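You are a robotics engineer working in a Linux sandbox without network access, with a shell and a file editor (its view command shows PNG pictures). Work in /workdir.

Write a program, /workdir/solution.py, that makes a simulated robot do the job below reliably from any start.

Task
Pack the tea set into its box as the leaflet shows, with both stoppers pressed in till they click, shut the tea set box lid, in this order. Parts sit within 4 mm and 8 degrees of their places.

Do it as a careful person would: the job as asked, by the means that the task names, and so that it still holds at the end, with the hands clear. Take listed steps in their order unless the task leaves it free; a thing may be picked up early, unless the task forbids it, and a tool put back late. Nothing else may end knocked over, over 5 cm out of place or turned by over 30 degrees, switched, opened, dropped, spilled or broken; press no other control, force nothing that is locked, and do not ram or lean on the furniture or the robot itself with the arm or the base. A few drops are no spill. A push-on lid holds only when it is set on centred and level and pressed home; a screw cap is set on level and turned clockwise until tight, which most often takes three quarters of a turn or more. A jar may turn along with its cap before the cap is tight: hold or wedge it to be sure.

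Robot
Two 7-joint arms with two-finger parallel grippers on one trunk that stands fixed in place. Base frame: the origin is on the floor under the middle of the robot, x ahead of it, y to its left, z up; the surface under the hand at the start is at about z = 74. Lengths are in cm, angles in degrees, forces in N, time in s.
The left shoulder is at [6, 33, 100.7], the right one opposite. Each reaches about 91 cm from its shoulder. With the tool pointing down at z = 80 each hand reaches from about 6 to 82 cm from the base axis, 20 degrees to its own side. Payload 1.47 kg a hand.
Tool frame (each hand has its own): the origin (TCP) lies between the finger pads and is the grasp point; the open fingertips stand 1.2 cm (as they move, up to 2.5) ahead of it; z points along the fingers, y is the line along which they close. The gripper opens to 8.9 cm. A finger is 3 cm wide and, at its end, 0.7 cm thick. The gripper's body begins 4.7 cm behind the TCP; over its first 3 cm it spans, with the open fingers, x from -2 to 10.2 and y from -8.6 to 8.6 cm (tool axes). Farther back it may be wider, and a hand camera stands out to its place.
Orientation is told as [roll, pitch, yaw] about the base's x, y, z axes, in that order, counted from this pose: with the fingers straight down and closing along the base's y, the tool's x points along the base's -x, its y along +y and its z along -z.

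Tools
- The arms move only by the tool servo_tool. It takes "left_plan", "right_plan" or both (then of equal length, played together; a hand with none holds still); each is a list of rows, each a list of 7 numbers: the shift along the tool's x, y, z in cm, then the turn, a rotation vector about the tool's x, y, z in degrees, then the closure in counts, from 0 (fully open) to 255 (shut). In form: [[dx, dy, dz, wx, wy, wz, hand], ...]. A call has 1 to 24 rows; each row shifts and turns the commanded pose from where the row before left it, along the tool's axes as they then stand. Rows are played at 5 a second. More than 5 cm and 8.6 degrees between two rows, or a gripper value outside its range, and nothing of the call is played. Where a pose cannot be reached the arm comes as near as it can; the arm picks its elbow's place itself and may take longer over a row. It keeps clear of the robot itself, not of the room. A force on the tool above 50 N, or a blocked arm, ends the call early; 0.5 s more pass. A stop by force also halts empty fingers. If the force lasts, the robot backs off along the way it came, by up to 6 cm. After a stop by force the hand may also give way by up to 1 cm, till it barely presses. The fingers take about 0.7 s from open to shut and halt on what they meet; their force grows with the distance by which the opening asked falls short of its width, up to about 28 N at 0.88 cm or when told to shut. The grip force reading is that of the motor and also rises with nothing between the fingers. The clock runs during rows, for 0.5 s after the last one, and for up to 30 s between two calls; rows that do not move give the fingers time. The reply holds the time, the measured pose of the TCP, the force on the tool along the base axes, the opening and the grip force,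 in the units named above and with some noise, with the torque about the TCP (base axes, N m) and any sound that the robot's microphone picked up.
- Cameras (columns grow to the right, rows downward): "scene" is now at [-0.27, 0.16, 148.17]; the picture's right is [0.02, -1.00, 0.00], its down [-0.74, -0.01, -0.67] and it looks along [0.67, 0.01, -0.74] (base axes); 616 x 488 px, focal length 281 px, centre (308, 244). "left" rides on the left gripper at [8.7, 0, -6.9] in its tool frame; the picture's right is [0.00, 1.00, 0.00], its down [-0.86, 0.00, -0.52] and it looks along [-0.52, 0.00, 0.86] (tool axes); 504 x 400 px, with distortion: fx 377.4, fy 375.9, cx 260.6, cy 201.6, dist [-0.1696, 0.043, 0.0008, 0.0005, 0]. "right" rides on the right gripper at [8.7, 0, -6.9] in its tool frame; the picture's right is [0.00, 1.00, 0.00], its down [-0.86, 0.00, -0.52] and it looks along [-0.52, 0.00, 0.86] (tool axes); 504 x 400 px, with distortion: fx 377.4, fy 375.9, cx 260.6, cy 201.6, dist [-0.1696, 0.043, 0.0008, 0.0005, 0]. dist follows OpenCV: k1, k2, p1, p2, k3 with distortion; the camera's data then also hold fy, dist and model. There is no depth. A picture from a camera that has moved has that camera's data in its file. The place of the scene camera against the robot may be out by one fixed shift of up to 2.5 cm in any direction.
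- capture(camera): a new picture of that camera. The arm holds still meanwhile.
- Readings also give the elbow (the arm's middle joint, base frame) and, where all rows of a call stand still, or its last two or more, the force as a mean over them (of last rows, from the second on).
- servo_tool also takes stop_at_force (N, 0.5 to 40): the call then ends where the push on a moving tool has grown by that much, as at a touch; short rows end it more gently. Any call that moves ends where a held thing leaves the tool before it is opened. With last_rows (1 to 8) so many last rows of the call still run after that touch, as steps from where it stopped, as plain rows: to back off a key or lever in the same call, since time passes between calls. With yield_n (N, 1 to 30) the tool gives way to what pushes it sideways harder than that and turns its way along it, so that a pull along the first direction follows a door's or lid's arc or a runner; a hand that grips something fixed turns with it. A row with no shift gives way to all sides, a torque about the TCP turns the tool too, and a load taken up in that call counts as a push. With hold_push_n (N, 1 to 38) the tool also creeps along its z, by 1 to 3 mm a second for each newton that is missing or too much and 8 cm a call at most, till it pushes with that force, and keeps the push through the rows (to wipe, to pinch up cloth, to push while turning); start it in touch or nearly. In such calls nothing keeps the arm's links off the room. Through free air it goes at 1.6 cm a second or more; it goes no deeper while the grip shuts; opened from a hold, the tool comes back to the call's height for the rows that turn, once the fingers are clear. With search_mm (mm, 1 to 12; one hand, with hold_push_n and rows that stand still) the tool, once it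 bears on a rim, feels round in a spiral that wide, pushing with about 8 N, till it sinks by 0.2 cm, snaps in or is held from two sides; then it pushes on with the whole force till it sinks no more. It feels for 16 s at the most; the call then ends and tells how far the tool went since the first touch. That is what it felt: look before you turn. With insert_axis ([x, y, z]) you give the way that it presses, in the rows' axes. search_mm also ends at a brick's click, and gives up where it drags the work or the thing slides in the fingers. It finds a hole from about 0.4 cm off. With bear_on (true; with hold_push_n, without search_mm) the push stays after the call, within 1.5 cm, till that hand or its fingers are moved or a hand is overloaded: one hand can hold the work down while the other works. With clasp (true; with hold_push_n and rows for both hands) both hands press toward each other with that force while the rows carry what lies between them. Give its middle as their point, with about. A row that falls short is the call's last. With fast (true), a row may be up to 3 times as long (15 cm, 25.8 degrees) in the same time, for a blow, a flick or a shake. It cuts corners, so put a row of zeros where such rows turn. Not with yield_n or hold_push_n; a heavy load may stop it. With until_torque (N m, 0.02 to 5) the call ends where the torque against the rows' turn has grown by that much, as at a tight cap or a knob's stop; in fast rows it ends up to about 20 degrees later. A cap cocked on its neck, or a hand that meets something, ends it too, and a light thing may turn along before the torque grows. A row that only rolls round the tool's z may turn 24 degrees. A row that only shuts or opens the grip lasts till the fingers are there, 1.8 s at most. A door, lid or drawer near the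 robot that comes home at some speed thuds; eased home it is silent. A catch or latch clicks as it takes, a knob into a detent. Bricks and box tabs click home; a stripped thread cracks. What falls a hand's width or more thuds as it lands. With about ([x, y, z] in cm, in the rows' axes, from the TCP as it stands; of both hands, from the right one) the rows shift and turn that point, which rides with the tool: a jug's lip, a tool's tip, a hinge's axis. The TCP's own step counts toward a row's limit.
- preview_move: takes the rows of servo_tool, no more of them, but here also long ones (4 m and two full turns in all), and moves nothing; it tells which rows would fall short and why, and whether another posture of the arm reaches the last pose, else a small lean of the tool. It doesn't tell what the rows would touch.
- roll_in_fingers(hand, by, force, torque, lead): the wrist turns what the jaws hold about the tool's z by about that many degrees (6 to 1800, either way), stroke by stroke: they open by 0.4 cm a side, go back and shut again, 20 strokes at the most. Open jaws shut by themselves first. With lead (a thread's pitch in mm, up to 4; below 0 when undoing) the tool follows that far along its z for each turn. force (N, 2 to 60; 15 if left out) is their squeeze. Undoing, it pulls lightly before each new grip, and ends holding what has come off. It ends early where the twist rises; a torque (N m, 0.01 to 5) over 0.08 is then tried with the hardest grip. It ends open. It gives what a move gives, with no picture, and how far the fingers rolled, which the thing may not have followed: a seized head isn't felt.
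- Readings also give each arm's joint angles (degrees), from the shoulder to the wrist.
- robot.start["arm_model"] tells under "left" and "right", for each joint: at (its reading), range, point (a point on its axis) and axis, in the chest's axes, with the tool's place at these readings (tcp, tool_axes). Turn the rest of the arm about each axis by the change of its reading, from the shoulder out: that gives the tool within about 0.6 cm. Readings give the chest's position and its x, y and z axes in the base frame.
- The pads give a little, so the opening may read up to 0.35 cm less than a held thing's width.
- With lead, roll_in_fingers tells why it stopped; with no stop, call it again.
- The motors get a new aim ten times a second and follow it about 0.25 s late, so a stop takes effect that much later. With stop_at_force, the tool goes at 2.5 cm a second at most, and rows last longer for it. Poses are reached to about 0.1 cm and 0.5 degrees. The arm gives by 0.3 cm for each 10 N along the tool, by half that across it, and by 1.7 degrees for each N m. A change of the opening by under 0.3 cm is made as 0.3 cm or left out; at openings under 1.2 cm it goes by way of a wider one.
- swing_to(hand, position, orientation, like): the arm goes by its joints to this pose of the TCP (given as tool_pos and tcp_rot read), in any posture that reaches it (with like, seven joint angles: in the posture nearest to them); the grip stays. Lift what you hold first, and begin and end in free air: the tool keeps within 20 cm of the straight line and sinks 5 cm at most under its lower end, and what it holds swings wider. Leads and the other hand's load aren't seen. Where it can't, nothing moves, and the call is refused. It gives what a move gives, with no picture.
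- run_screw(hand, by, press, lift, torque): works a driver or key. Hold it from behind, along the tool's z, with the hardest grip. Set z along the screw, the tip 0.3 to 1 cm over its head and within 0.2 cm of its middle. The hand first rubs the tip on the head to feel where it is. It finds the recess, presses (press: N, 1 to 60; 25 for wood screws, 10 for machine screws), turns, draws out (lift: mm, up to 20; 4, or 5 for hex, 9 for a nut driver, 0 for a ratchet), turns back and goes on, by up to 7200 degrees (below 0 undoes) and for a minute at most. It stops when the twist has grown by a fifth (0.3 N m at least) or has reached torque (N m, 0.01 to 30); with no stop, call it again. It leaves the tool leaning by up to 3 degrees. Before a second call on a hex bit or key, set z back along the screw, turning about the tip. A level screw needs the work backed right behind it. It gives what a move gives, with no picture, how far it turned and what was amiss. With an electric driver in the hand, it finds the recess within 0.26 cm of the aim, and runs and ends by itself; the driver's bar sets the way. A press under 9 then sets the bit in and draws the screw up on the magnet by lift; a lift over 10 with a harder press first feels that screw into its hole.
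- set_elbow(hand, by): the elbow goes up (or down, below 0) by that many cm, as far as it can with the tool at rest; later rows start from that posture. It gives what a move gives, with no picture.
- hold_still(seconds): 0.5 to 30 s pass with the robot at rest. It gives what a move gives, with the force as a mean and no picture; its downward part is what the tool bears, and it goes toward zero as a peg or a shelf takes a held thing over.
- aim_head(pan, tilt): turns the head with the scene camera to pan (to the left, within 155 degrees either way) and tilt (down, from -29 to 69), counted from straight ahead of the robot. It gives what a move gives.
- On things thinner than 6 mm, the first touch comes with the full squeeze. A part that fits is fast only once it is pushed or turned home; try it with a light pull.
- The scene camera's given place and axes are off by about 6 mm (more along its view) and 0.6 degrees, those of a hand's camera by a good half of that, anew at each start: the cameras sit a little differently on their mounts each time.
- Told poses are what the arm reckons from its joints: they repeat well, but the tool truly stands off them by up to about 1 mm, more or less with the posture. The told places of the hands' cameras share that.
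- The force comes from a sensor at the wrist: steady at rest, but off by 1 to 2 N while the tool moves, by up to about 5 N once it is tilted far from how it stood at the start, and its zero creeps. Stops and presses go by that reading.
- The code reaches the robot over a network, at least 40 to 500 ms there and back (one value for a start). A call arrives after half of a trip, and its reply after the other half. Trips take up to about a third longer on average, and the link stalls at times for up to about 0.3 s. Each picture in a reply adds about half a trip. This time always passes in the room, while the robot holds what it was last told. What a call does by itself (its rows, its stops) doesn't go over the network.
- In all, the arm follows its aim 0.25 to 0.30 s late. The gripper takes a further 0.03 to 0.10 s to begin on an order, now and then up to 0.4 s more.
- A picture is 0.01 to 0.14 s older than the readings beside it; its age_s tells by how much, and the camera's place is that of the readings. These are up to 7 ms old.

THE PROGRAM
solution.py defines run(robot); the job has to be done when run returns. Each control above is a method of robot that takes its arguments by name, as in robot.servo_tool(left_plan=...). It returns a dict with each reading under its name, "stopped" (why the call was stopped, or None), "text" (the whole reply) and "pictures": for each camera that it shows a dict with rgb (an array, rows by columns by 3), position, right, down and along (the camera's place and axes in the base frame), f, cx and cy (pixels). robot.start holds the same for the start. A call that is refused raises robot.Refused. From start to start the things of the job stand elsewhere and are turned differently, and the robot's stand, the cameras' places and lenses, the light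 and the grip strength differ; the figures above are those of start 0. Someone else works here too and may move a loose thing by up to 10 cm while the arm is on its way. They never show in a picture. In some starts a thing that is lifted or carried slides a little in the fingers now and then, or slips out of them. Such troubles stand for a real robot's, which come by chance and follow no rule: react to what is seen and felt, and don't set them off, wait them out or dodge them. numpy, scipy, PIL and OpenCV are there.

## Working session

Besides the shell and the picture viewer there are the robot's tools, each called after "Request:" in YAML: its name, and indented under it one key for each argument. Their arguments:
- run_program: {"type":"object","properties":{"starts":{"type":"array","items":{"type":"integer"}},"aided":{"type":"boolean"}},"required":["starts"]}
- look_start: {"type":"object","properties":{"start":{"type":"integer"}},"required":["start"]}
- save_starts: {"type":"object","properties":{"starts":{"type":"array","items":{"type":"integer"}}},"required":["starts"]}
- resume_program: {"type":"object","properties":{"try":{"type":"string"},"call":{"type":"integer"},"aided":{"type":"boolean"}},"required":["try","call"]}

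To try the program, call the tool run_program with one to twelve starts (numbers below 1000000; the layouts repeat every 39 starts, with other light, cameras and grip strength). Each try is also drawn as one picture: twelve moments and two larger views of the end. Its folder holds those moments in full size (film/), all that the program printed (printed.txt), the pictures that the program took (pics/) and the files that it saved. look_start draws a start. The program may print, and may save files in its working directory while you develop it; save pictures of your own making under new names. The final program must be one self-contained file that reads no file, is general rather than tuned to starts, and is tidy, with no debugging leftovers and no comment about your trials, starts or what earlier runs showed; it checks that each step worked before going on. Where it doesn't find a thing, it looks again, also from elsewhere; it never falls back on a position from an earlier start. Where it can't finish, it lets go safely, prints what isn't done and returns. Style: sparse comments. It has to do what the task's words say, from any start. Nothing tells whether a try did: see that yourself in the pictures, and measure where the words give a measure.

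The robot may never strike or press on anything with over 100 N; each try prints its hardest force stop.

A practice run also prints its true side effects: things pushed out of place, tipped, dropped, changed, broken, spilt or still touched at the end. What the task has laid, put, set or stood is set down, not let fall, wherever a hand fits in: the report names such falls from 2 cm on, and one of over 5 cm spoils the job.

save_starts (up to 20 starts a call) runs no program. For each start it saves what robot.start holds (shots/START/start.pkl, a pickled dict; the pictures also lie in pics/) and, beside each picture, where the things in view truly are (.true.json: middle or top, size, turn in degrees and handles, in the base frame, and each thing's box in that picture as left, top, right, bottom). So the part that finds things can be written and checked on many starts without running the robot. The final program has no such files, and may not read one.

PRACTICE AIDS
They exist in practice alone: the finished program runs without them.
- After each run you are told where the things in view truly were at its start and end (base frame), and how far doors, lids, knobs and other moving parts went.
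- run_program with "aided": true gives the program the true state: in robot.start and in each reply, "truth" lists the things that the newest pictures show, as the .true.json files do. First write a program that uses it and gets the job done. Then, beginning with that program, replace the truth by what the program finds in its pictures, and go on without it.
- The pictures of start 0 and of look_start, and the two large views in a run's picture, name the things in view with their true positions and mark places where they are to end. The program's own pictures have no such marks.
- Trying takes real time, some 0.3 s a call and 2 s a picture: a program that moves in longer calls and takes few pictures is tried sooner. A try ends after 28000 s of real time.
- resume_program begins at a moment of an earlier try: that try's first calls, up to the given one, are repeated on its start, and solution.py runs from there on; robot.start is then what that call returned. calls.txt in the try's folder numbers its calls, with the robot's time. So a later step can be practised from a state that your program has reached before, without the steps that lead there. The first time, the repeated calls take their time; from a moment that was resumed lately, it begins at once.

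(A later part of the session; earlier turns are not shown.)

View /workdir/dev/v.png

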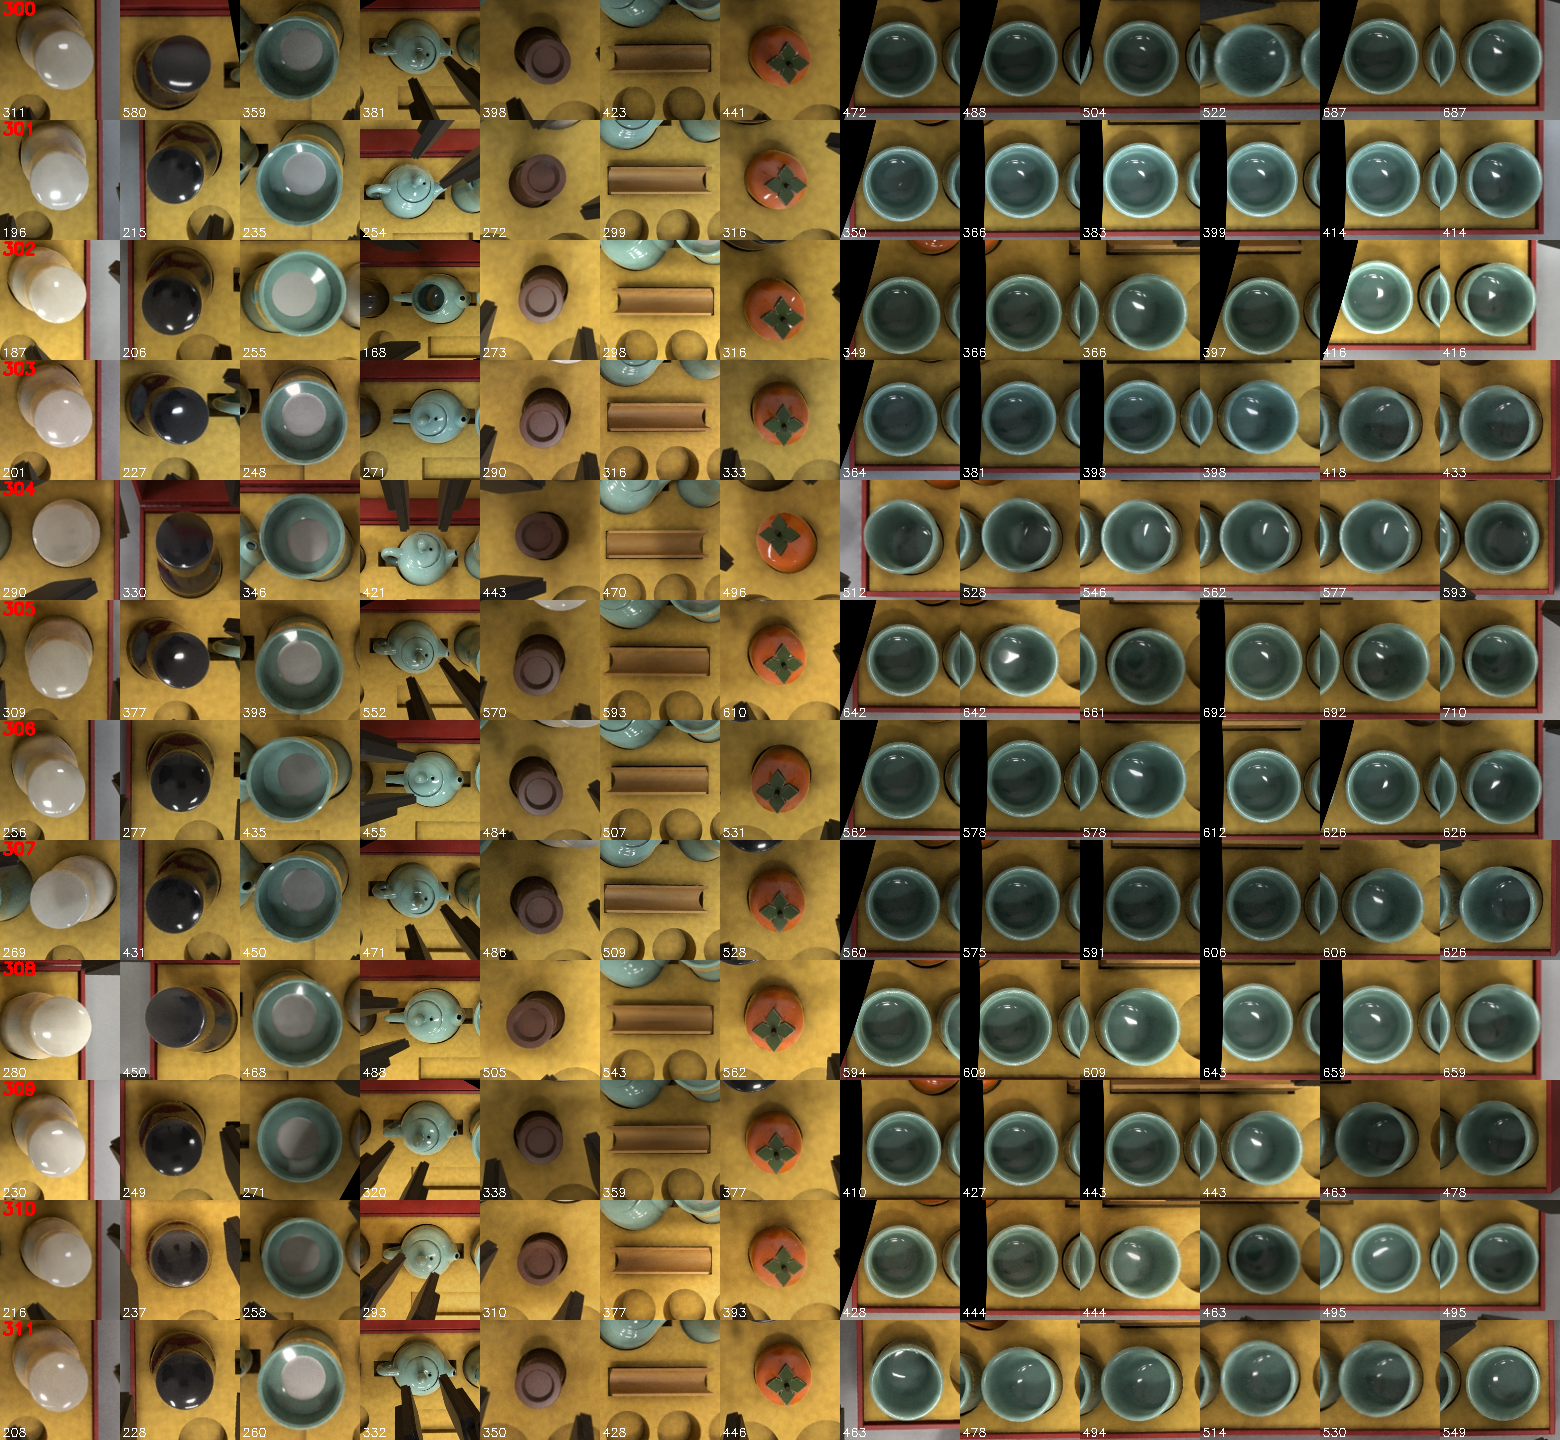

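Request:
run_program:
  starts: [312,313,314,315,316,317,318,319,320,327,331,332]

```text
start 312: the program ran to its end; ended at 860 s after 456 calls; force stops 0; side effects: none; picture: runs/077_start312/film.png
truly, at the start (base frame, cm): tea set box middle [56.5, 5.6, 75.8], turned -88.0 degrees; celadon pot middle [64.1, 32.8, 76.4], turned -117.0 degrees; celadon pitcher middle [69.2, -37.2, 76.6], turned 175.0 degrees; celadon strainer middle [40.4, -30.1, 75.2], turned 56.0 degrees; small caddy middle [83.7, 30.9, 76.5], turned 15.0 degrees; small caddy middle [57.8, -36.2, 76.5], turned 163.0 degrees; celadon cup middle [47.7, 43.6, 75.5], turned 175.0 degrees; celadon cup middle [51.9, 29.8, 75.5], turned -87.0 degrees; celadon cup middle [43.2, 30.6, 75.5], turned 148.0 degrees; celadon cup middle [38.8, -10.7, 75.5], turned 126.0 degrees; celadon cup middle [55.6, -19.6, 75.5], turned 71.0 degrees; celadon cup middle [43.1, -20.7, 75.5], turned -48.0 degrees; clay tea pet middle [39.6, 21.5, 75.4], turned 4.0 degrees; clay lid rest middle [43.4, -39.0, 75.3], turned -105.0 degrees; bamboo scoop middle [68.6, -21.6, 74.7], turned -62.0 degrees; caddy stopper middle [40.4, 41.1, 75.1], turned 120.0 degrees
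truly, at the end (base frame, cm): tea set box middle [56.6, 5.7, 75.8], turned -87.0 degrees; celadon pot middle [62.4, 9.6, 77.2], turned -87.0 degrees; celadon pot lid middle [62.4, 9.0, 80.0], turned -85.0 degrees; celadon pitcher middle [62.9, 0.1, 77.4], turned -86.0 degrees; celadon strainer middle [63.0, 0.0, 80.2], turned 58.0 degrees; small caddy middle [61.9, 19.8, 77.3], turned 4.0 degrees; small caddy middle [63.4, -7.6, 77.3], turned -163.0 degrees; celadon cup middle [49.8, 2.5, 77.4], turned 178.0 degrees; celadon cup middle [49.2, 14.2, 77.4], turned -174.0 degrees; celadon cup middle [49.4, 8.3, 77.4], turned 150.0 degrees; celadon cup middle [50.0, -3.3, 77.4], turned -44.0 degrees; bamboo scoop middle [55.4, 5.1, 77.5], turned -87.0 degrees; caddy stopper middle [61.9, 19.8, 80.1], turned 109.0 degrees; caddy stopper middle [63.4, -7.6, 80.1], turned -165.0 degrees; tea set box lid middle [56.6, 5.7, 81.1], turned to -0.0 degrees (shut 0.0, open 108.0); cup box middle [45.5, -54.5, 76.2], turned -87.0 degrees
truly, parts that move: tea set box lid turns from 0 (shut) to 108 (open) degrees: -0 at the start, -0 to -0 on the way, -0 at the end
The tea set is packed and the lid is shut.

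start 313: the program ran to its end; ended at 642 s after 394 calls; force stops 0; side effects: none; picture: runs/077_start313/film.png
truly, at the start (base frame, cm): tea set box middle [45.1, -5.3, 75.8], turned -90.0 degrees; celadon pot middle [64.2, 17.1, 76.4], turned 40.0 degrees; celadon pot lid middle [50.9, 24.6, 75.4], turned -2.0 degrees; celadon pitcher middle [51.0, -31.0, 76.6], turned -63.0 degrees; celadon strainer middle [62.3, -32.1, 75.2], turned 54.0 degrees; small caddy middle [31.8, 21.4, 76.5], turned -128.0 degrees; small caddy middle [42.3, -52.3, 76.5], turned 105.0 degrees; celadon cup middle [28.5, -1.1, 75.5], turned -75.0 degrees; celadon cup middle [42.4, 21.4, 75.5], turned -2.0 degrees; celadon cup middle [33.2, 30.4, 75.5], turned -120.0 degrees; celadon cup middle [49.5, -41.4, 75.5], turned 59.0 degrees; celadon cup middle [36.7, -31.0, 75.5], turned 76.0 degrees; celadon cup middle [31.7, -40.0, 75.5], turned 31.0 degrees; clay tea pet middle [67.0, 30.4, 75.4], turned -111.0 degrees; clay lid rest middle [53.6, -49.8, 75.3], turned 173.0 degrees; bamboo scoop middle [62.4, -49.2, 74.7], turned -71.0 degrees
truly, at the end (base frame, cm): tea set box middle [45.1, -5.3, 75.8], turned -90.0 degrees; celadon pot middle [51.0, -1.8, 77.2], turned -89.0 degrees; celadon pitcher middle [51.2, -11.4, 77.4], turned -90.0 degrees; celadon strainer middle [51.2, -11.4, 80.2], turned 54.0 degrees; small caddy middle [51.2, -19.1, 77.3], turned 105.0 degrees; celadon cup middle [38.1, 3.5, 77.4], turned 13.0 degrees; celadon cup middle [38.1, -2.4, 77.4], turned -120.0 degrees; clay tea pet middle [44.3, 6.7, 77.6], turned -88.0 degrees; bamboo scoop middle [43.9, -5.8, 77.5], turned -90.0 degrees; caddy stopper middle [51.2, -19.1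, 80.1], turned 36.0 degrees; tea set box lid middle [45.1, -5.3, 81.1], turned to -0.0 degrees (shut 0.0, open 108.0); cup box middle [35.5, -64.5, 76.2], turned -87.0 degrees; tea brick middle [45.0, -64.5, 75.3], turned -87.0 degrees
truly, parts that move: tea set box lid turns from 0 (shut) to 108 (open) degrees: -0 at the start, -0 to -0 on the way, -0 at the end
The tea set is packed and the lid is shut.

start 314: the program ran to its end; ended at 713 s after 414 calls; force stops 0; side effects: none; picture: runs/077_start314/film.png
truly, at the start (base frame, cm): tea set box middle [46.8, -1.5, 75.8], turned -91.0 degrees; celadon pot middle [65.6, 35.8, 76.4], turned 66.0 degrees; celadon pot lid middle [45.3, 22.4, 75.4], turned -139.0 degrees; celadon pitcher middle [50.4, -27.3, 76.6], turned 12.0 degrees; celadon strainer middle [54.6, -38.3, 75.2], turned -61.0 degrees; small caddy middle [47.2, 30.1, 76.5], turned 95.0 degrees; small caddy middle [39.3, -27.6, 76.5], turned 48.0 degrees; celadon cup middle [64.5, 23.0, 75.5], turned 77.0 degrees; celadon cup middle [34.2, 27.4, 75.5], turned 54.0 degrees; celadon cup middle [29.5, 11.0, 75.5], turned 42.0 degrees; celadon cup middle [29.7, -14.4, 75.5], turned 92.0 degrees; celadon cup middle [40.1, -47.5, 75.5], turned -106.0 degrees; celadon cup middle [44.5, -38.2, 75.5], turned 66.0 degrees; clay tea pet middle [31.6, 35.9, 75.4], turned 138.0 degrees; clay lid rest middle [33.3, -39.2, 75.3], turned -125.0 degrees; bamboo scoop middle [62.5, -32.8, 74.7], turned -91.0 degrees
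truly, at the end (base frame, cm): tea set box middle [46.8, -1.5, 75.8], turned -91.0 degrees; small caddy middle [52.8, -15.3, 77.3], turned 47.0 degrees; celadon cup middle [39.5, -16.2, 77.4], turned 29.0 degrees; celadon cup middle [39.6, -10.2, 77.4], turned 96.0 degrees; clay lid rest middle [45.7, -13.5, 77.5], turned -126.0 degrees; tea set box lid middle [46.8, -1.5, 81.1], turned to -0.0 degrees (shut 0.0, open 108.0); cup box middle [35.5, -59.5, 76.2], turned -87.0 degrees; tea brick middle [45.0, -59.5, 75.3], turned -87.0 degrees
truly, parts that move: tea set box lid turns from 0 (shut) to 108 (open) degrees: -0 at the start, -0 to -0 on the way, -0 at the end
The tea set is packed and the lid is shut.

start 315: the program ran to its end; ended at 724 s after 471 calls; force stops 0; side effects: none; picture: runs/077_start315/film.png
truly, at the start (base frame, cm): tea set box middle [70.0, 4.5, 75.8], turned -94.0 degrees; celadon pot middle [86.0, 35.2, 76.4], turned -88.0 degrees; celadon pot lid middle [68.9, 29.1, 75.4], turned -174.0 degrees; celadon pitcher middle [72.2, -20.6, 76.6], turned 83.0 degrees; celadon strainer middle [78.0, -40.3, 75.2], turned -128.0 degrees; small caddy middle [74.1, 38.5, 76.5], turned -108.0 degrees; small caddy middle [51.4, -30.0, 76.5], turned -132.0 degrees; celadon cup middle [51.5, 43.2, 75.5], turned 24.0 degrees; celadon cup middle [75.5, 30.0, 75.5], turned 177.0 degrees; celadon cup middle [48.0, 27.4, 75.5], turned 100.0 degrees; celadon cup middle [55.6, -20.2, 75.5], turned 75.0 degrees; celadon cup middle [73.2, -29.4, 75.5], turned -53.0 degrees; celadon cup middle [61.8, -34.0, 75.5], turned 179.0 degrees; clay tea pet middle [64.6, 42.2, 75.4], turned 24.0 degrees; clay lid rest middle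 [52.8, -40.8, 75.3], turned 54.0 degrees; bamboo scoop middle [81.9, -28.5, 74.7], turned -92.0 degrees
truly, at the end (base frame, cm): tea set box middle [70.0, 4.5, 75.8], turned -94.0 degrees; celadon pot middle [76.2, 7.5, 77.2], turned -93.0 degrees; celadon pot lid middle [76.1, 7.0, 80.0], turned -94.0 degrees; celadon pitcher middle [75.5, -2.0, 77.4], turned -96.0 degrees; celadon strainer middle [75.5, -1.9, 80.2], turned -117.0 degrees; small caddy middle [77.0, 17.8, 77.3], turned -142.0 degrees; small caddy middle [75.1, -9.4, 77.3], turned -127.0 degrees; celadon cup middle [63.1, 7.9, 77.4], turned 166.0 degrees; celadon cup middle [63.5, 13.8, 77.4], turned 127.0 degrees; celadon cup middle [62.7, 2.0, 77.4], turned 141.0 degrees; celadon cup middle [62.3, -3.8, 77.4], turned 174.0 degrees; bamboo scoop middle [68.6, 4.1, 77.5], turned -94.0 degrees; caddy stopper middle [77.0, 17.8, 80.1], turned 90.0 degrees; caddy stopper middle [75.1, -9.4, 80.1], turned 129.0 degrees; tea set box lid middle [69.9, 4.5, 81.1], turned to -0.0 degrees (shut 0.0, open 108.0)
truly, parts that move: tea set box lid turns from 0 (shut) to 108 (open) degrees: -0 at the start, -0 to -0 on the way, -0 at the end
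Setback: the white caddy is not where it was seen
Setback: no grip for the pitcher
Setback: lifting the tea pet was stopped: stopped in row 6 (left hand): the held thing left the tool; the commanded pose is now the measured one
The tea set is packed and the lid is shut.

start 316: the program ran to its end; ended at 643 s after 417 calls; force stops 0; side effects: none; picture: runs/077_start316/film.png
truly, at the start (base frame, cm): tea set box middle [66.1, -5.9, 75.8], turned -91.0 degrees; celadon pot middle [86.5, 33.0, 76.4], turned -74.0 degrees; celadon pot lid middle [78.0, 18.8, 75.4], turned 164.0 degrees; celadon pitcher middle [70.7, -31.9, 76.6], turned -111.0 degrees; celadon strainer middle [71.7, -51.6, 75.2], turned 21.0 degrees; small caddy middle [61.6, 36.6, 76.5], turned -82.0 degrees; small caddy middle [68.7, -41.6, 76.5], turned 152.0 degrees; celadon cup middle [50.6, 20.1, 75.5], turned 129.0 degrees; celadon cup middle [61.9, 28.8, 75.5], turned 85.0 degrees; celadon cup middle [50.4, 29.5, 75.5], turned 12.0 degrees; celadon cup middle [49.2, -3.6, 75.5], turned 33.0 degrees; celadon cup middle [57.9, -30.0, 75.5], turned 86.0 degrees; celadon cup middle [49.4, -49.2, 75.5], turned 125.0 degrees; clay tea pet middle [77.4, 30.3, 75.4], turned -179.0 degrees; clay lid rest middle [61.3, -51.6, 75.3], turned 86.0 degrees; bamboo scoop middle [81.5, -42.0, 74.7], turned 108.0 degrees
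truly, at the end (base frame, cm): tea set box middle [66.1, -5.9, 75.8], turned -91.0 degrees; celadon pot middle [72.2, -2.3, 77.2], turned -91.0 degrees; celadon pitcher middle [72.1, -12.1, 77.4], turned -89.0 degrees; celadon strainer middle [72.1, -12.1, 80.2], turned 36.0 degrees; small caddy middle [72.0, -19.6, 77.3], turned -178.0 degrees; celadon cup middle [59.0, -8.8, 77.4], turned 128.0 degrees; celadon cup middle [59.1, -2.9, 77.4], turned 12.0 degrees; celadon cup middle [59.0, -14.5, 77.4], turned 86.0 degrees; clay lid rest middle [65.1, -17.8, 77.5], turned 85.0 degrees; bamboo scoop middle [64.8, -6.4, 77.5], turned 89.0 degrees; caddy stopper middle [72.0, -19.6, 80.1], turned 108.0 degrees; tea set box lid middle [66.1, -5.9, 81.1], turned to -0.0 degrees (shut 0.0, open 108.0)
truly, parts that move: tea set box lid turns from 0 (shut) to 108 (open) degrees: -0 at the start, -0 to -0 on the way, -0 at the end
The tea set is packed and the lid is shut.

start 317: the program ran to its end; ended at 709 s after 428 calls; force stops 0; side effects: none; picture: runs/077_start317/film.png
truly, at the start (base frame, cm): tea set box middle [63.7, 9.3, 75.8], turned -91.0 degrees; celadon pot middle [79.8, 41.4, 76.4], turned -126.0 degrees; celadon pot lid middle [43.9, 35.8, 75.4], turned 92.0 degrees; celadon pitcher middle [67.2, -13.9, 76.6], turned 102.0 degrees; celadon strainer middle [74.9, -33.6, 75.2], turned 123.0 degrees; small caddy middle [65.9, 44.6, 76.5], turned 85.0 degrees; small caddy middle [64.2, -24.4, 76.5], turned 19.0 degrees; celadon cup middle [52.2, 32.4, 75.5], turned 93.0 degrees; celadon cup middle [54.4, 44.6, 75.5], turned 101.0 degrees; celadon cup middle [68.7, 35.9, 75.5], turned 51.0 degrees; celadon cup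 middle [58.9, -14.0, 75.5], turned 85.0 degrees; celadon cup middle [42.0, -28.4, 75.5], turned 12.0 degrees; celadon cup middle [50.5, -21.4, 75.5], turned -152.0 degrees; clay tea pet middle [46.4, 44.2, 75.4], turned -99.0 degrees; clay lid rest middle [59.3, -37.1, 75.3], turned -30.0 degrees; bamboo scoop middle [76.3, -16.6, 74.7], turned 103.0 degrees
truly, at the end (base frame, cm): tea set box middle [63.7, 9.3, 75.8], turned -91.0 degrees; celadon pot middle [69.7, 12.7, 77.2], turned -91.0 degrees; celadon pot lid middle [69.7, 12.1, 80.0], turned -91.0 degrees; celadon pitcher middle [69.6, 3.0, 77.4], turned -91.0 degrees; celadon strainer middle [69.6, 3.0, 80.2], turned 135.0 degrees; small caddy middle [70.2, 22.9, 77.3], turned 55.0 degrees; small caddy middle [69.4, -4.5, 77.3], turned 17.0 degrees; celadon cup middle [56.9, 18.4, 77.4], turned 90.0 degrees; celadon cup middle [56.8, 12.4, 77.4], turned 64.0 degrees; celadon cup middle [56.4, 0.7, 77.4], turned 11.0 degrees; celadon cup middle [56.6, 6.4, 77.4], turned -79.0 degrees; bamboo scoop middle [62.4, 8.9, 77.5], turned 88.0 degrees; caddy stopper middle [70.2, 22.9, 80.1], turned 21.0 degrees; caddy stopper middle [69.4, -4.5, 80.1], turned -166.0 degrees; tea set box lid middle [63.7, 9.3, 81.1], turned to -0.0 degrees (shut 0.0, open 108.0); cup box middle [50.5, -49.5, 76.2], turned -87.0 degrees
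truly, parts that move: tea set box lid turns from 0 (shut) to 108 (open) degrees: -0 at the start, -0 to -0 on the way, -0 at the end
The tea set is packed and the lid is shut.

start 318: the program ran to its end; ended at 694 s after 463 calls; force stops 0; side effects: none; picture: runs/077_start318/film.png
truly, at the start (base frame, cm): tea set box middle [55.0, -1.0, 75.8], turned -90.0 degrees; celadon pot middle [80.2, 22.2, 76.4], turned -146.0 degrees; celadon pot lid middle [60.6, 22.7, 75.4], turned 159.0 degrees; celadon pitcher middle [60.0, -25.4, 76.6], turned 42.0 degrees; celadon strainer middle [47.4, -40.9, 75.2], turned -77.0 degrees; small caddy middle [49.4, 26.7, 76.5], turned -71.0 degrees; small caddy middle [65.3, -44.4, 76.5], turned -152.0 degrees; celadon cup middle [38.4, 12.0, 75.5], turned -28.0 degrees; celadon cup middle [38.5, 24.0, 75.5], turned 42.0 degrees; celadon cup middle [47.7, 37.7, 75.5], turned 159.0 degrees; celadon cup middle [48.8, -24.9, 75.5], turned -106.0 degrees; celadon cup middle [47.7, -32.6, 75.5], turned 88.0 degrees; celadon cup middle [36.9, -26.2, 75.5], turned -21.0 degrees; clay tea pet middle [68.6, 23.3, 75.4], turned -84.0 degrees; clay lid rest middle [64.3, -36.0, 75.3], turned -80.0 degrees; bamboo scoop middle [71.2, -28.1, 74.7], turned -99.0 degrees
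truly, at the end (base frame, cm): tea set box middle [55.1, -1.0, 75.8], turned -90.0 degrees; celadon pot middle [60.9, 2.7, 77.2], turned -91.0 degrees; celadon pot lid middle [61.0, 2.0, 80.0], turned -92.0 degrees; celadon pitcher middle [61.0, -7.1, 77.4], turned -89.0 degrees; celadon strainer middle [61.1, -7.2, 80.2], turned -78.0 degrees; small caddy middle [61.1, 12.7, 77.3], turned -72.0 degrees; small caddy middle [61.1, -14.9, 77.3], turned -152.0 degrees; bamboo scoop middle [53.8, -1.6, 77.5], turned -90.0 degrees; caddy stopper middle [61.1, 12.7, 80.1], turned 112.0 degrees; caddy stopper middle [61.1, -14.9, 80.1], turned -82.0 degrees; tea set box lid middle [55.0, -1.0, 81.1], turned to -0.0 degrees (shut 0.0, open 108.0); cup box middle [45.5, -59.5, 76.2], turned -87.0 degrees
truly, parts that move: tea set box lid turns from 0 (shut) to 108 (open) degrees: -0 at the start, -0 to -0 on the way, -0 at the end
The tea set is packed and the lid is shut.

start 319: the program ran to its end; ended at 971 s after 533 calls; force stops 0; side effects: none; picture: runs/077_start319/film.png
truly, at the start (base frame, cm): tea set box middle [59.7, 6.1, 75.8], turned 91.0 degrees; celadon pot middle [69.4, 42.2, 76.4], turned -11.0 degrees; celadon pot lid middle [75.6, 30.9, 75.4], turned 167.0 degrees; celadon pitcher middle [35.6, -24.4, 76.6], turned 148.0 degrees; celadon strainer middle [59.1, -37.9, 75.2], turned -33.0 degrees; small caddy middle [49.3, 34.6, 76.5], turned 104.0 degrees; small caddy middle [43.4, -15.3, 76.5], turned -174.0 degrees; celadon cup middle [40.4, 6.0, 75.5], turned -168.0 degrees; celadon cup middle [58.5, 33.1, 75.5], turned -167.0 degrees; celadon cup middle [41.2, 25.4, 75.5], turned 102.0 degrees; celadon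 cup middle [52.4, -27.2, 75.5], turned 15.0 degrees; celadon cup middle [39.9, -35.3, 75.5], turned -172.0 degrees; celadon cup middle [33.9, -6.1, 75.5], turned -100.0 degrees; clay tea pet middle [45.5, 43.6, 75.4], turned -136.0 degrees; clay lid rest middle [33.0, -37.9, 75.3], turned 139.0 degrees; bamboo scoop middle [66.3, -18.4, 74.7], turned 171.0 degrees
truly, at the end (base frame, cm): tea set box middle [59.6, 6.2, 75.8], turned 91.0 degrees; celadon pot middle [53.7, 2.6, 77.2], turned 90.0 degrees; celadon pot lid middle [53.7, 3.2, 80.0], turned 91.0 degrees; celadon pitcher middle [53.6, 12.1, 77.4], turned 91.0 degrees; celadon strainer middle [53.6, 12.2, 80.2], turned -1.0 degrees; small caddy middle [53.9, -7.6, 77.3], turned 106.0 degrees; small caddy middle [53.4, 19.8, 77.3], turned -142.0 degrees; clay tea pet middle [60.8, -5.7, 77.6], turned -88.0 degrees; clay lid rest middle [60.3, 18.2, 77.5], turned 170.0 degrees; bamboo scoop middle [61.0, 6.8, 77.5], turned -89.0 degrees; caddy stopper middle [53.9, -7.6, 80.1], turned 54.0 degrees; caddy stopper middle [53.4, 19.8, 80.1], turned 137.0 degrees; tea set box lid middle [59.7, 6.2, 81.1], turned to -0.0 degrees (shut 0.0, open 108.0); cup box middle [40.5, -49.5, 76.2], turned -87.0 degrees; tea brick middle [50.0, -49.5, 75.3], turned -87.0 degrees; brown carton left bottom flap middle [40.8, -68.0, 74.8], turned to 0.0 degrees (shut 90.0, open 0.0)
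truly, parts that move: tea set box lid turns from 0 (shut) to 108 (open) degrees: -0 at the start, -0 to -0 on the way, -0 at the end; brown carton left bottom flap turns from 90 (shut) to 0 (open) degrees: 0 at the start, 0 to 0 on the way, 0 at the end
Setback: the left hand did not arrive: stopped (left hand): the held thing left the tool; the commanded pose is now the measured one
Setback: the scoop is not where it was seen
The tea set is packed and the lid is shut.

start 320: the program ran to its end; ended at 807 s after 493 calls; force stops 0; side effects: none; picture: runs/077_start320/film.png
truly, at the start (base frame, cm): tea set box middle [61.1, -1.0, 75.8], turned 6.0 degrees; celadon pot middle [56.9, 33.2, 76.4], turned -99.0 degrees; celadon pitcher middle [63.9, -21.7, 76.6], turned 15.0 degrees; celadon strainer middle [34.8, -33.0, 75.2], turned 40.0 degrees; small caddy middle [47.4, 31.5, 76.5], turned -106.0 degrees; small caddy middle [32.4, -21.9, 76.5], turned 118.0 degrees; celadon cup middle [41.0, 19.7, 75.5], turned 104.0 degrees; celadon cup middle [37.5, 33.1, 75.5], turned 85.0 degrees; celadon cup middle [30.0, 16.5, 75.5], turned 128.0 degrees; celadon cup middle [43.9, -23.3, 75.5], turned 97.0 degrees; celadon cup middle [44.8, -34.2, 75.5], turned 16.0 degrees; celadon cup middle [35.6, -13.0, 75.5], turned 104.0 degrees; clay tea pet middle [30.6, 31.1, 75.4], turned -88.0 degrees; clay lid rest middle [55.3, -32.8, 75.3], turned -55.0 degrees; bamboo scoop middle [62.9, -43.2, 74.7], turned -73.0 degrees; caddy stopper middle [50.4, 22.7, 75.1], turned -5.0 degrees
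truly, at the end (base frame, cm): tea set box middle [61.1, -0.9, 75.8], turned 6.0 degrees; small caddy middle [46.9, 3.5, 77.3], turned -115.0 degrees; celadon cup middle [76.4, -6.4, 77.4], turned 72.0 degrees; celadon cup middle [47.3, -9.7, 77.4], turned 94.0 degrees; clay tea pet middle [49.3, -3.2, 77.6], turned -174.0 degrees; tea set box lid middle [61.1, -1.0, 81.1], turned to -0.0 degrees (shut 0.0, open 108.0); cup box middle [35.5, -59.5, 76.2], turned -87.0 degrees; tea brick middle [45.0, -59.5, 75.3], turned -87.0 degrees
truly, parts that move: tea set box lid turns from 0 (shut) to 108 (open) degrees: -0 at the start, -0 to -0 on the way, -0 at the end
The tea set is packed and the lid is shut.

start 327: the program ran to its end; ended at 1067 s after 637 calls; force stops 0; side effects: none; picture: runs/077_start327/film.png
truly, at the start (base frame, cm): tea set box middle [71.9, 11.3, 75.8], turned 1.0 degrees; celadon pot middle [60.8, 35.7, 76.4], turned 95.0 degrees; celadon pot lid middle [46.4, 14.5, 75.4], turned -75.0 degrees; celadon pitcher middle [41.0, -35.7, 76.6], turned -74.0 degrees; celadon strainer middle [62.1, -34.7, 75.2], turned 93.0 degrees; small caddy middle [44.4, 37.3, 76.5], turned 51.0 degrees; small caddy middle [59.8, -45.4, 76.5], turned -51.0 degrees; celadon cup middle [36.7, 8.9, 75.5], turned 135.0 degrees; celadon cup middle [35.7, 40.5, 75.5], turned -112.0 degrees; celadon cup middle [34.6, 32.7, 75.5], turned -9.0 degrees; celadon cup middle [49.6, -6.3, 75.5], turned -54.0 degrees; celadon cup middle [45.4, -24.7, 75.5], turned 138.0 degrees; celadon cup middle [36.9, -25.1, 75.5], turned 81.0 degrees; clay lid rest middle [34.3, -17.2, 75.3], turned -112.0 degrees; bamboo scoop middle [68.7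, -11.2, 74.7], turned 43.0 degrees; caddy stopper middle [42.9, 21.4, 75.1], turned -24.0 degrees
truly, at the end (base frame, cm): tea set box middle [72.0, 11.2, 75.8], turned 1.0 degrees; celadon pot middle [68.3, 17.3, 77.2], turned 2.0 degrees; celadon pot lid middle [69.1, 17.1, 80.0], turned 1.0 degrees; small caddy middle [58.2, 16.8, 77.3], turned 51.0 degrees; tea set box lid middle [72.0, 11.1, 81.1], turned to -0.0 degrees (shut 0.0, open 108.0); cup box middle [40.5, -54.5, 76.2], turned -87.0 degrees; tea brick middle [50.0, -54.5, 75.3], turned -87.0 degrees
truly, parts that move: tea set box lid turns from 0 (shut) to 108 (open) degrees: -0 at the start, -0 to -0 on the way, -0 at the end
Setback: the left hand did not arrive: stopped (left hand): the held thing left the tool; the commanded pose is now the measured one
Setback: the cup is not where it was seen
The tea set is packed and the lid is shut.

start 331: the program ran to its end; ended at 879 s after 499 calls; force stops 0; side effects: none; picture: runs/077_start331/film.png
truly, at the start (base frame, cm): tea set box middle [58.6, 5.0, 75.8], turned 175.0 degrees; celadon pot middle [68.5, 27.1, 76.4], turned 50.0 degrees; celadon pot lid middle [35.1, 17.6, 75.4], turned -37.0 degrees; celadon strainer middle [70.0, -27.4, 75.2], turned 69.0 degrees; small caddy middle [50.5, 37.5, 76.5], turned -88.0 degrees; small caddy middle [45.6, -37.8, 76.5], turned -17.0 degrees; celadon cup middle [42.8, 25.4, 75.5], turned 105.0 degrees; celadon cup middle [36.4, 34.7, 75.5], turned -114.0 degrees; celadon cup middle [57.1, 27.4, 75.5], turned 142.0 degrees; celadon cup middle [43.2, -20.7, 75.5], turned 32.0 degrees; celadon cup middle [35.4, -17.1, 75.5], turned -90.0 degrees; clay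 tea pet middle [46.6, 44.6, 75.4], turned 7.0 degrees; clay lid rest middle [42.8, -11.8, 75.3], turned 135.0 degrees; bamboo scoop middle [58.1, -37.7, 74.7], turned 144.0 degrees; caddy stopper middle [39.9, 45.1, 75.1], turned -156.0 degrees; caddy stopper middle [35.5, -32.8, 75.1], turned 64.0 degrees
truly, at the end (base frame, cm): tea set box middle [58.6, 5.0, 75.8], turned 175.0 degrees; celadon pot middle [61.6, -1.2, 77.2], turned 175.0 degrees; celadon pot lid middle [61.0, -1.1, 80.0], turned 175.0 degrees; celadon pitcher middle [52.0, -0.4, 77.4], turned 176.0 degrees; celadon strainer middle [51.9, -0.4, 80.2], turned 58.0 degrees; small caddy middle [71.8, -2.3, 77.3], turned -109.0 degrees; small caddy middle [44.5, 0.3, 77.3], turned -21.0 degrees; bamboo scoop middle [58.2, 6.3, 77.5], turned 175.0 degrees; caddy stopper middle [71.8, -2.3, 80.1], turned -162.0 degrees; caddy stopper middle [44.5, 0.3, 80.1], turned 58.0 degrees; tea set box lid middle [58.6, 5.0, 81.1], turned to -0.0 degrees (shut 0.0, open 108.0); cup box middle [40.5, -54.5, 76.2], turned -87.0 degrees; tea brick middle [50.0, -54.5, 75.3], turned -87.0 degrees
truly, parts that move: tea set box lid turns from 0 (shut) to 108 (open) degrees: -0 at the start, -0 to -0 on the way, -0 at the end
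The tea set is packed and the lid is shut.

start 332: the program ran to its end; ended at 696 s after 465 calls; force stops 0; side effects: none; picture: runs/077_start332/film.png
truly, at the start (base frame, cm): tea set box middle [56.2, 6.4, 75.8], turned -175.0 degrees; celadon pot middle [82.6, 29.8, 76.4], turned -79.0 degrees; celadon pot lid middle [73.2, 27.4, 75.4], turned -147.0 degrees; celadon pitcher middle [56.4, -18.8, 76.6], turned 148.0 degrees; celadon strainer middle [66.5, -25.8, 75.2], turned -8.0 degrees; small caddy middle [50.5, 45.6, 76.5], turned 63.0 degrees; small caddy middle [40.8, -36.8, 76.5], turned -83.0 degrees; celadon cup middle [49.1, 28.3, 75.5], turned -72.0 degrees; celadon cup middle [60.4, 27.1, 75.5], turned 67.0 degrees; celadon cup middle [38.8, 29.4, 75.5], turned -44.0 degrees; celadon cup middle [57.3, -34.1, 75.5], turned -89.0 degrees; celadon cup middle [45.0, -29.0, 75.5], turned -162.0 degrees; celadon cup middle [43.0, -19.7, 75.5], turned -65.0 degrees; clay tea pet middle [42.5, 38.6, 75.4], turned 94.0 degrees; clay lid rest middle [67.3, -40.4, 75.3], turned -107.0 degrees; bamboo scoop middle [75.1, -22.3, 74.7], turned -96.0 degrees
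truly, at the end (base frame, cm): tea set box middle [56.1, 6.4, 75.8], turned -175.0 degrees; celadon pot middle [60.3, 0.7, 77.2], turned -174.0 degrees; celadon pot lid middle [59.5, 0.5, 80.0], turned -176.0 degrees; celadon pitcher middle [50.6, -0.1, 77.4], turned -174.0 degrees; celadon strainer middle [50.7, -0.1, 80.2], turned -3.0 degrees; small caddy middle [70.3, 1.6, 77.3], turned 53.0 degrees; small caddy middle [43.2, -0.9, 77.3], turned -96.0 degrees; bamboo scoop middle [55.6, 7.6, 77.5], turned 5.0 degrees; caddy stopper middle [70.3, 1.6, 80.1], turned -117.0 degrees; caddy stopper middle [43.2, -0.9, 80.1], turned -94.0 degrees; tea set box lid middle [56.1, 6.4, 81.1], turned to -0.0 degrees (shut 0.0, open 108.0); cup box middle [45.5, -54.5, 76.2], turned -87.0 degrees
truly, parts that move: tea set box lid turns from 0 (shut) to 108 (open) degrees: -0 at the start, -0 to -0 on the way, -0 at the end
Setback: the white caddy is not where it was seen
The tea set is packed and the lid is shut.
```

```bash
cd /workdir/dev; cat > e077.txt <<'E'
312 56.6 5.7 -87|pot 62.4 9.6 77.2 -87;lid 62.4 9.0 80.0 -85;pit 62.9 0.1 77.4 -86;str 63.0 0.0 80.2 0;cad 61.9 19.8 77.3 0;cad 63.4 -7.6 77.3 0;cup 49.8 2.5 77.4 0;cup 49.2 14.2 77.4 0;cup 49.4 8.3 77.4 0;cup 50.0 -3.3 77.4 0;sco 55.4 5.1 77.5 -87;sto 61.9 19.8 80.1 0;sto 63.4 -7.6 80.1 0
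313 45.1 -5.3 -90|pot 51.0 -1.8 77.2 -89;pit 51.2 -11.4 77.4 -90;str 51.2 -11.4 80.2 0;cad 51.2 -19.1 77.3 0;cup 38.1 3.5 77.4 0;cup 38.1 -2.4 77.4 0;pet 44.3 6.7 77.6 -88;sco 43.9 -5.8 77.5 -90;sto 51.2 -19.1 80.1 0
314 46.8 -1.5 -91|cad 52.8 -15.3 77.3 0;cup 39.5 -16.2 77.4 0;cup 39.6 -10.2 77.4 0;rest 45.7 -13.5 77.5 0
315 70.0 4.5 -94|pot 76.2 7.5 77.2 -93;lid 76.1 7.0 80.0 -94;pit 75.5 -2.0 77.4 -96;str 75.5 -1.9 80.2 0;cad 77.0 17.8 77.3 0;cad 75.1 -9.4 77.3 0;cup 63.1 7.9 77.4 0;cup 63.5 13.8 77.4 0;cup 62.7 2.0 77.4 0;cup 62.3 -3.8 77.4 0;sco 68.6 4.1 77.5 -94;sto 77.0 17.8 80.1 0;sto 75.1 -9.4 80.1 0
316 66.1 -5.9 -91|pot 72.2 -2.3 77.2 -91;pit 72.1 -12.1 77.4 -89;str 72.1 -12.1 80.2 0;cad 72.0 -19.6 77.3 0;cup 59.0 -8.8 77.4 0;cup 59.1 -2.9 77.4 0;cup 59.0 -14.5 77.4 0;rest 65.1 -17.8 77.5 0;sco 64.8 -6.4 77.5 89;sto 72.0 -19.6 80.1 0
317 63.7 9.3 -91|pot 69.7 12.7 77.2 -91;lid 69.7 12.1 80.0 -91;pit 69.6 3.0 77.4 -91;str 69.6 3.0 80.2 0;cad 70.2 22.9 77.3 0;cad 69.4 -4.5 77.3 0;cup 56.9 18.4 77.4 0;cup 56.8 12.4 77.4 0;cup 56.4 0.7 77.4 0;cup 56.6 6.4 77.4 0;sco 62.4 8.9 77.5 88;sto 70.2 22.9 80.1 0;sto 69.4 -4.5 80.1 0
318 55.1 -1.0 -90|pot 60.9 2.7 77.2 -91;lid 61.0 2.0 80.0 -92;pit 61.0 -7.1 77.4 -89;str 61.1 -7.2 80.2 0;cad 61.1 12.7 77.3 0;cad 61.1 -14.9 77.3 0;sco 53.8 -1.6 77.5 -90;sto 61.1 12.7 80.1 0;sto 61.1 -14.9 80.1 0
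319 59.6 6.2 91|pot 53.7 2.6 77.2 90;lid 53.7 3.2 80.0 91;pit 53.6 12.1 77.4 91;str 53.6 12.2 80.2 0;cad 53.9 -7.6 77.3 0;cad 53.4 19.8 77.3 0;pet 60.8 -5.7 77.6 -88;rest 60.3 18.2 77.5 0;sco 61.0 6.8 77.5 -89;sto 53.9 -7.6 80.1 0;sto 53.4 19.8 80.1 0
320 61.1 -0.9 6|cad 46.9 3.5 77.3 0;cup 76.4 -6.4 77.4 0;cup 47.3 -9.7 77.4 0;pet 49.3 -3.2 77.6 -174
327 72.0 11.2 1|pot 68.3 17.3 77.2 2;lid 69.1 17.1 80.0 1;cad 58.2 16.8 77.3 0
331 58.6 5.0 175|pot 61.6 -1.2 77.2 175;lid 61.0 -1.1 80.0 175;pit 52.0 -0.4 77.4 176;str 51.9 -0.4 80.2 0;cad 71.8 -2.3 77.3 0;cad 44.5 0.3 77.3 0;sco 58.2 6.3 77.5 175;sto 71.8 -2.3 80.1 0;sto 44.5 0.3 80.1 0
332 56.1 6.4 -175|pot 60.3 0.7 77.2 -174;lid 59.5 0.5 80.0 -176;pit 50.6 -0.1 77.4 -174;str 50.7 -0.1 80.2 0;cad 70.3 1.6 77.3 0;cad 43.2 -0.9 77.3 0;sco 55.6 7.6 77.5 5;sto 70.3 1.6 80.1 0;sto 43.2 -0.9 80.1 0
E
./py ends.py e077.txt; ./py seats.py 077 $(awk -F'|' '{split($1,a," "); printf "%s:%s,%s,%s ",a[1],a[2],a[3],a[4]}' e077.txt)
```

```text
312 13 listed; worst 0.19 cm (cup) worst turn 2 (pot lid)
313 9 listed; worst 0.22 cm (pot) worst turn 2 (tea pet)
314 4 listed; worst 0.24 cm (white caddy) worst turn 0 (white caddy)
315 13 listed; worst 0.28 cm (pot) worst turn 2 (pitcher)
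316 10 listed; worst 0.17 cm (white stopper) worst turn 2 (pitcher)
317 13 listed; worst 0.26 cm (white stopper) worst turn 1 (scoop)
318 9 listed; worst 0.20 cm (pot) worst turn 2 (pot lid)
319 11 listed; worst 0.21 cm (pot) worst turn 1 (tea pet)
320 4 listed; worst 0.21 cm (cup) worst turn 0 (white caddy)
327 3 listed; worst 0.22 cm (pot lid) worst turn 1 (pot)
331 9 listed; worst 0.19 cm (pot) worst turn 1 (pitcher)
332 9 listed; worst 0.26 cm (white stopper) worst turn 1 (pot lid)
```

View /workdir/dev/v.png

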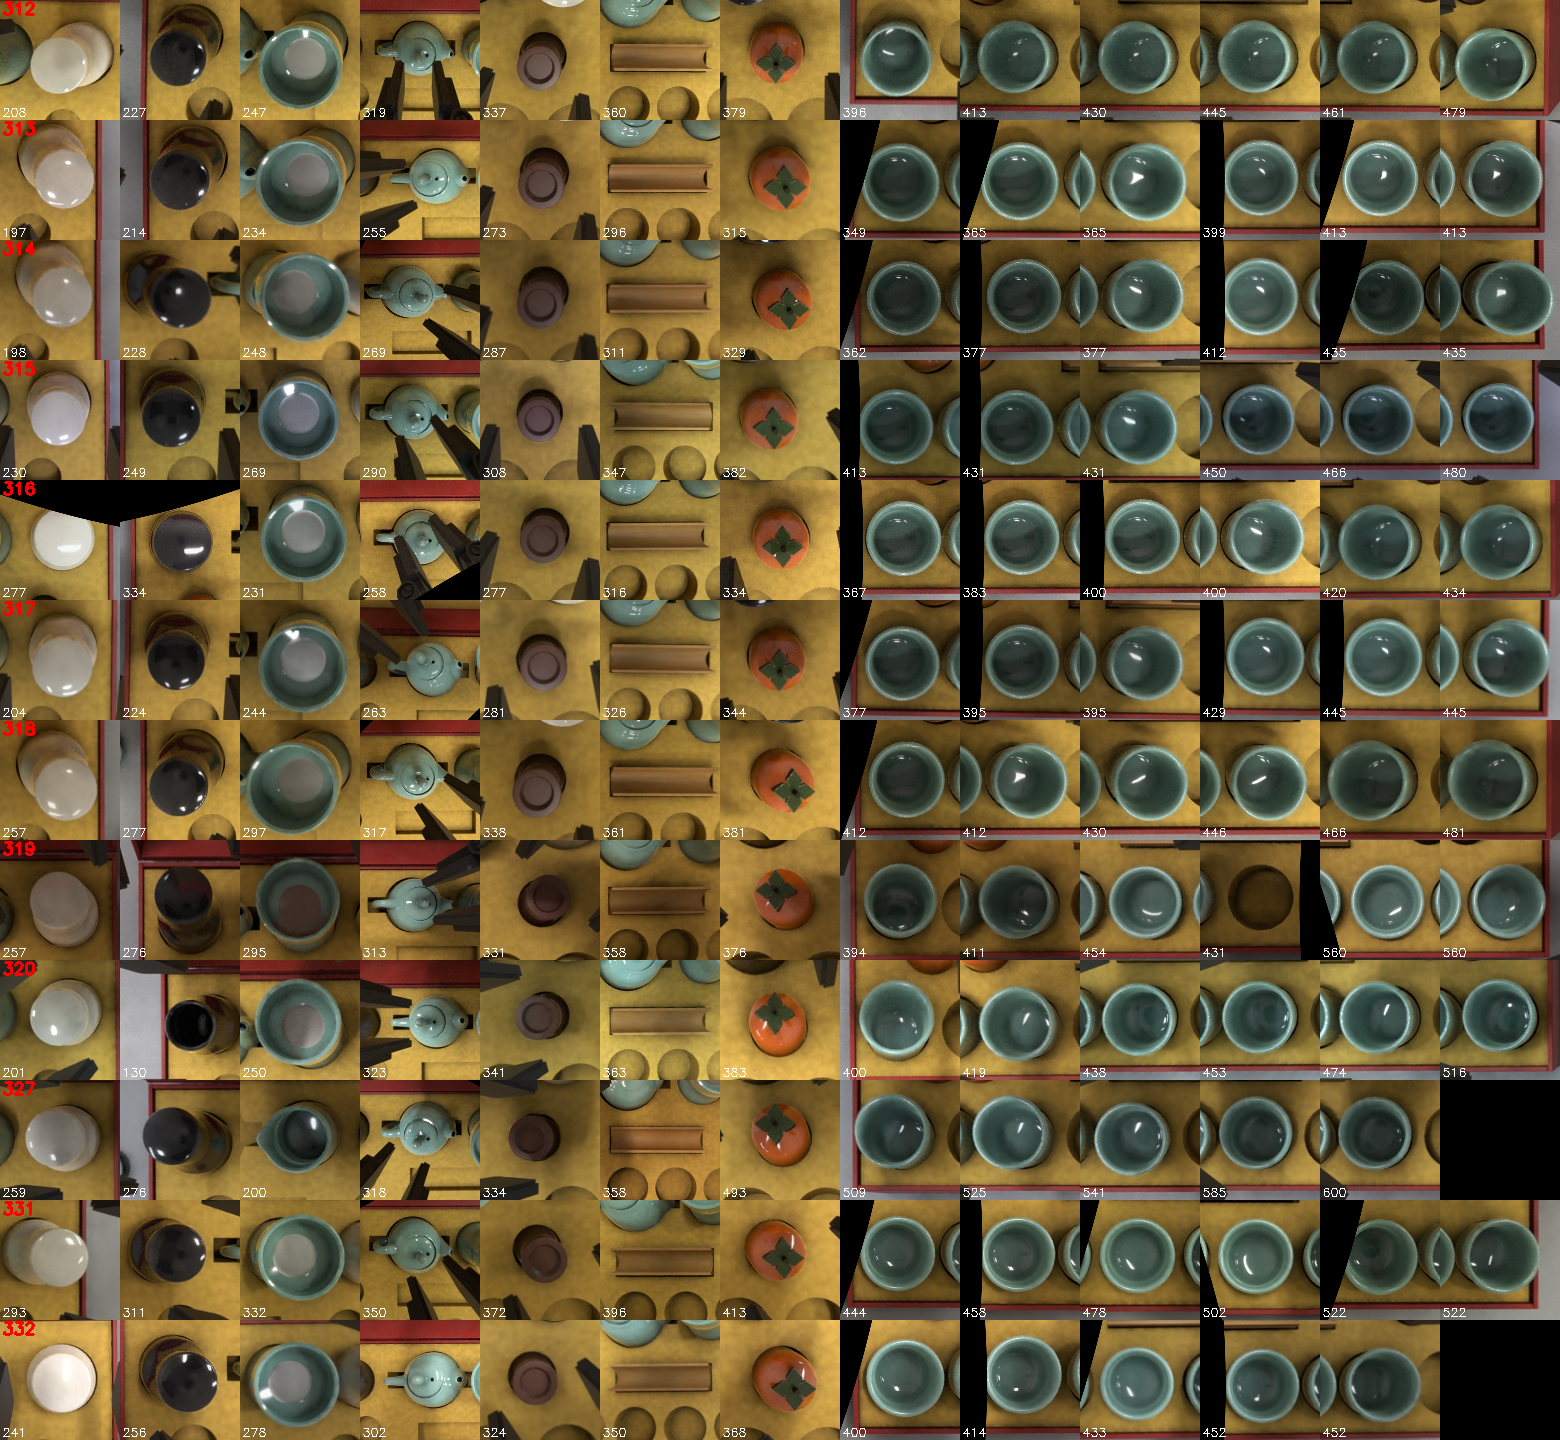

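```bash
cd /workdir/dev; sed -i 's/abs(px\[0\]-260)<55 and 60<px\[1\]<300/abs(px[0]-260)<60 and 60<px[1]<350/' seats.py; ./py seats.py 077 319:59.6,6.2,91 320:61.1,-0.9,6 327:72,11.2,1 332:56.1,6.4,-175
```

```text
(no output)
```

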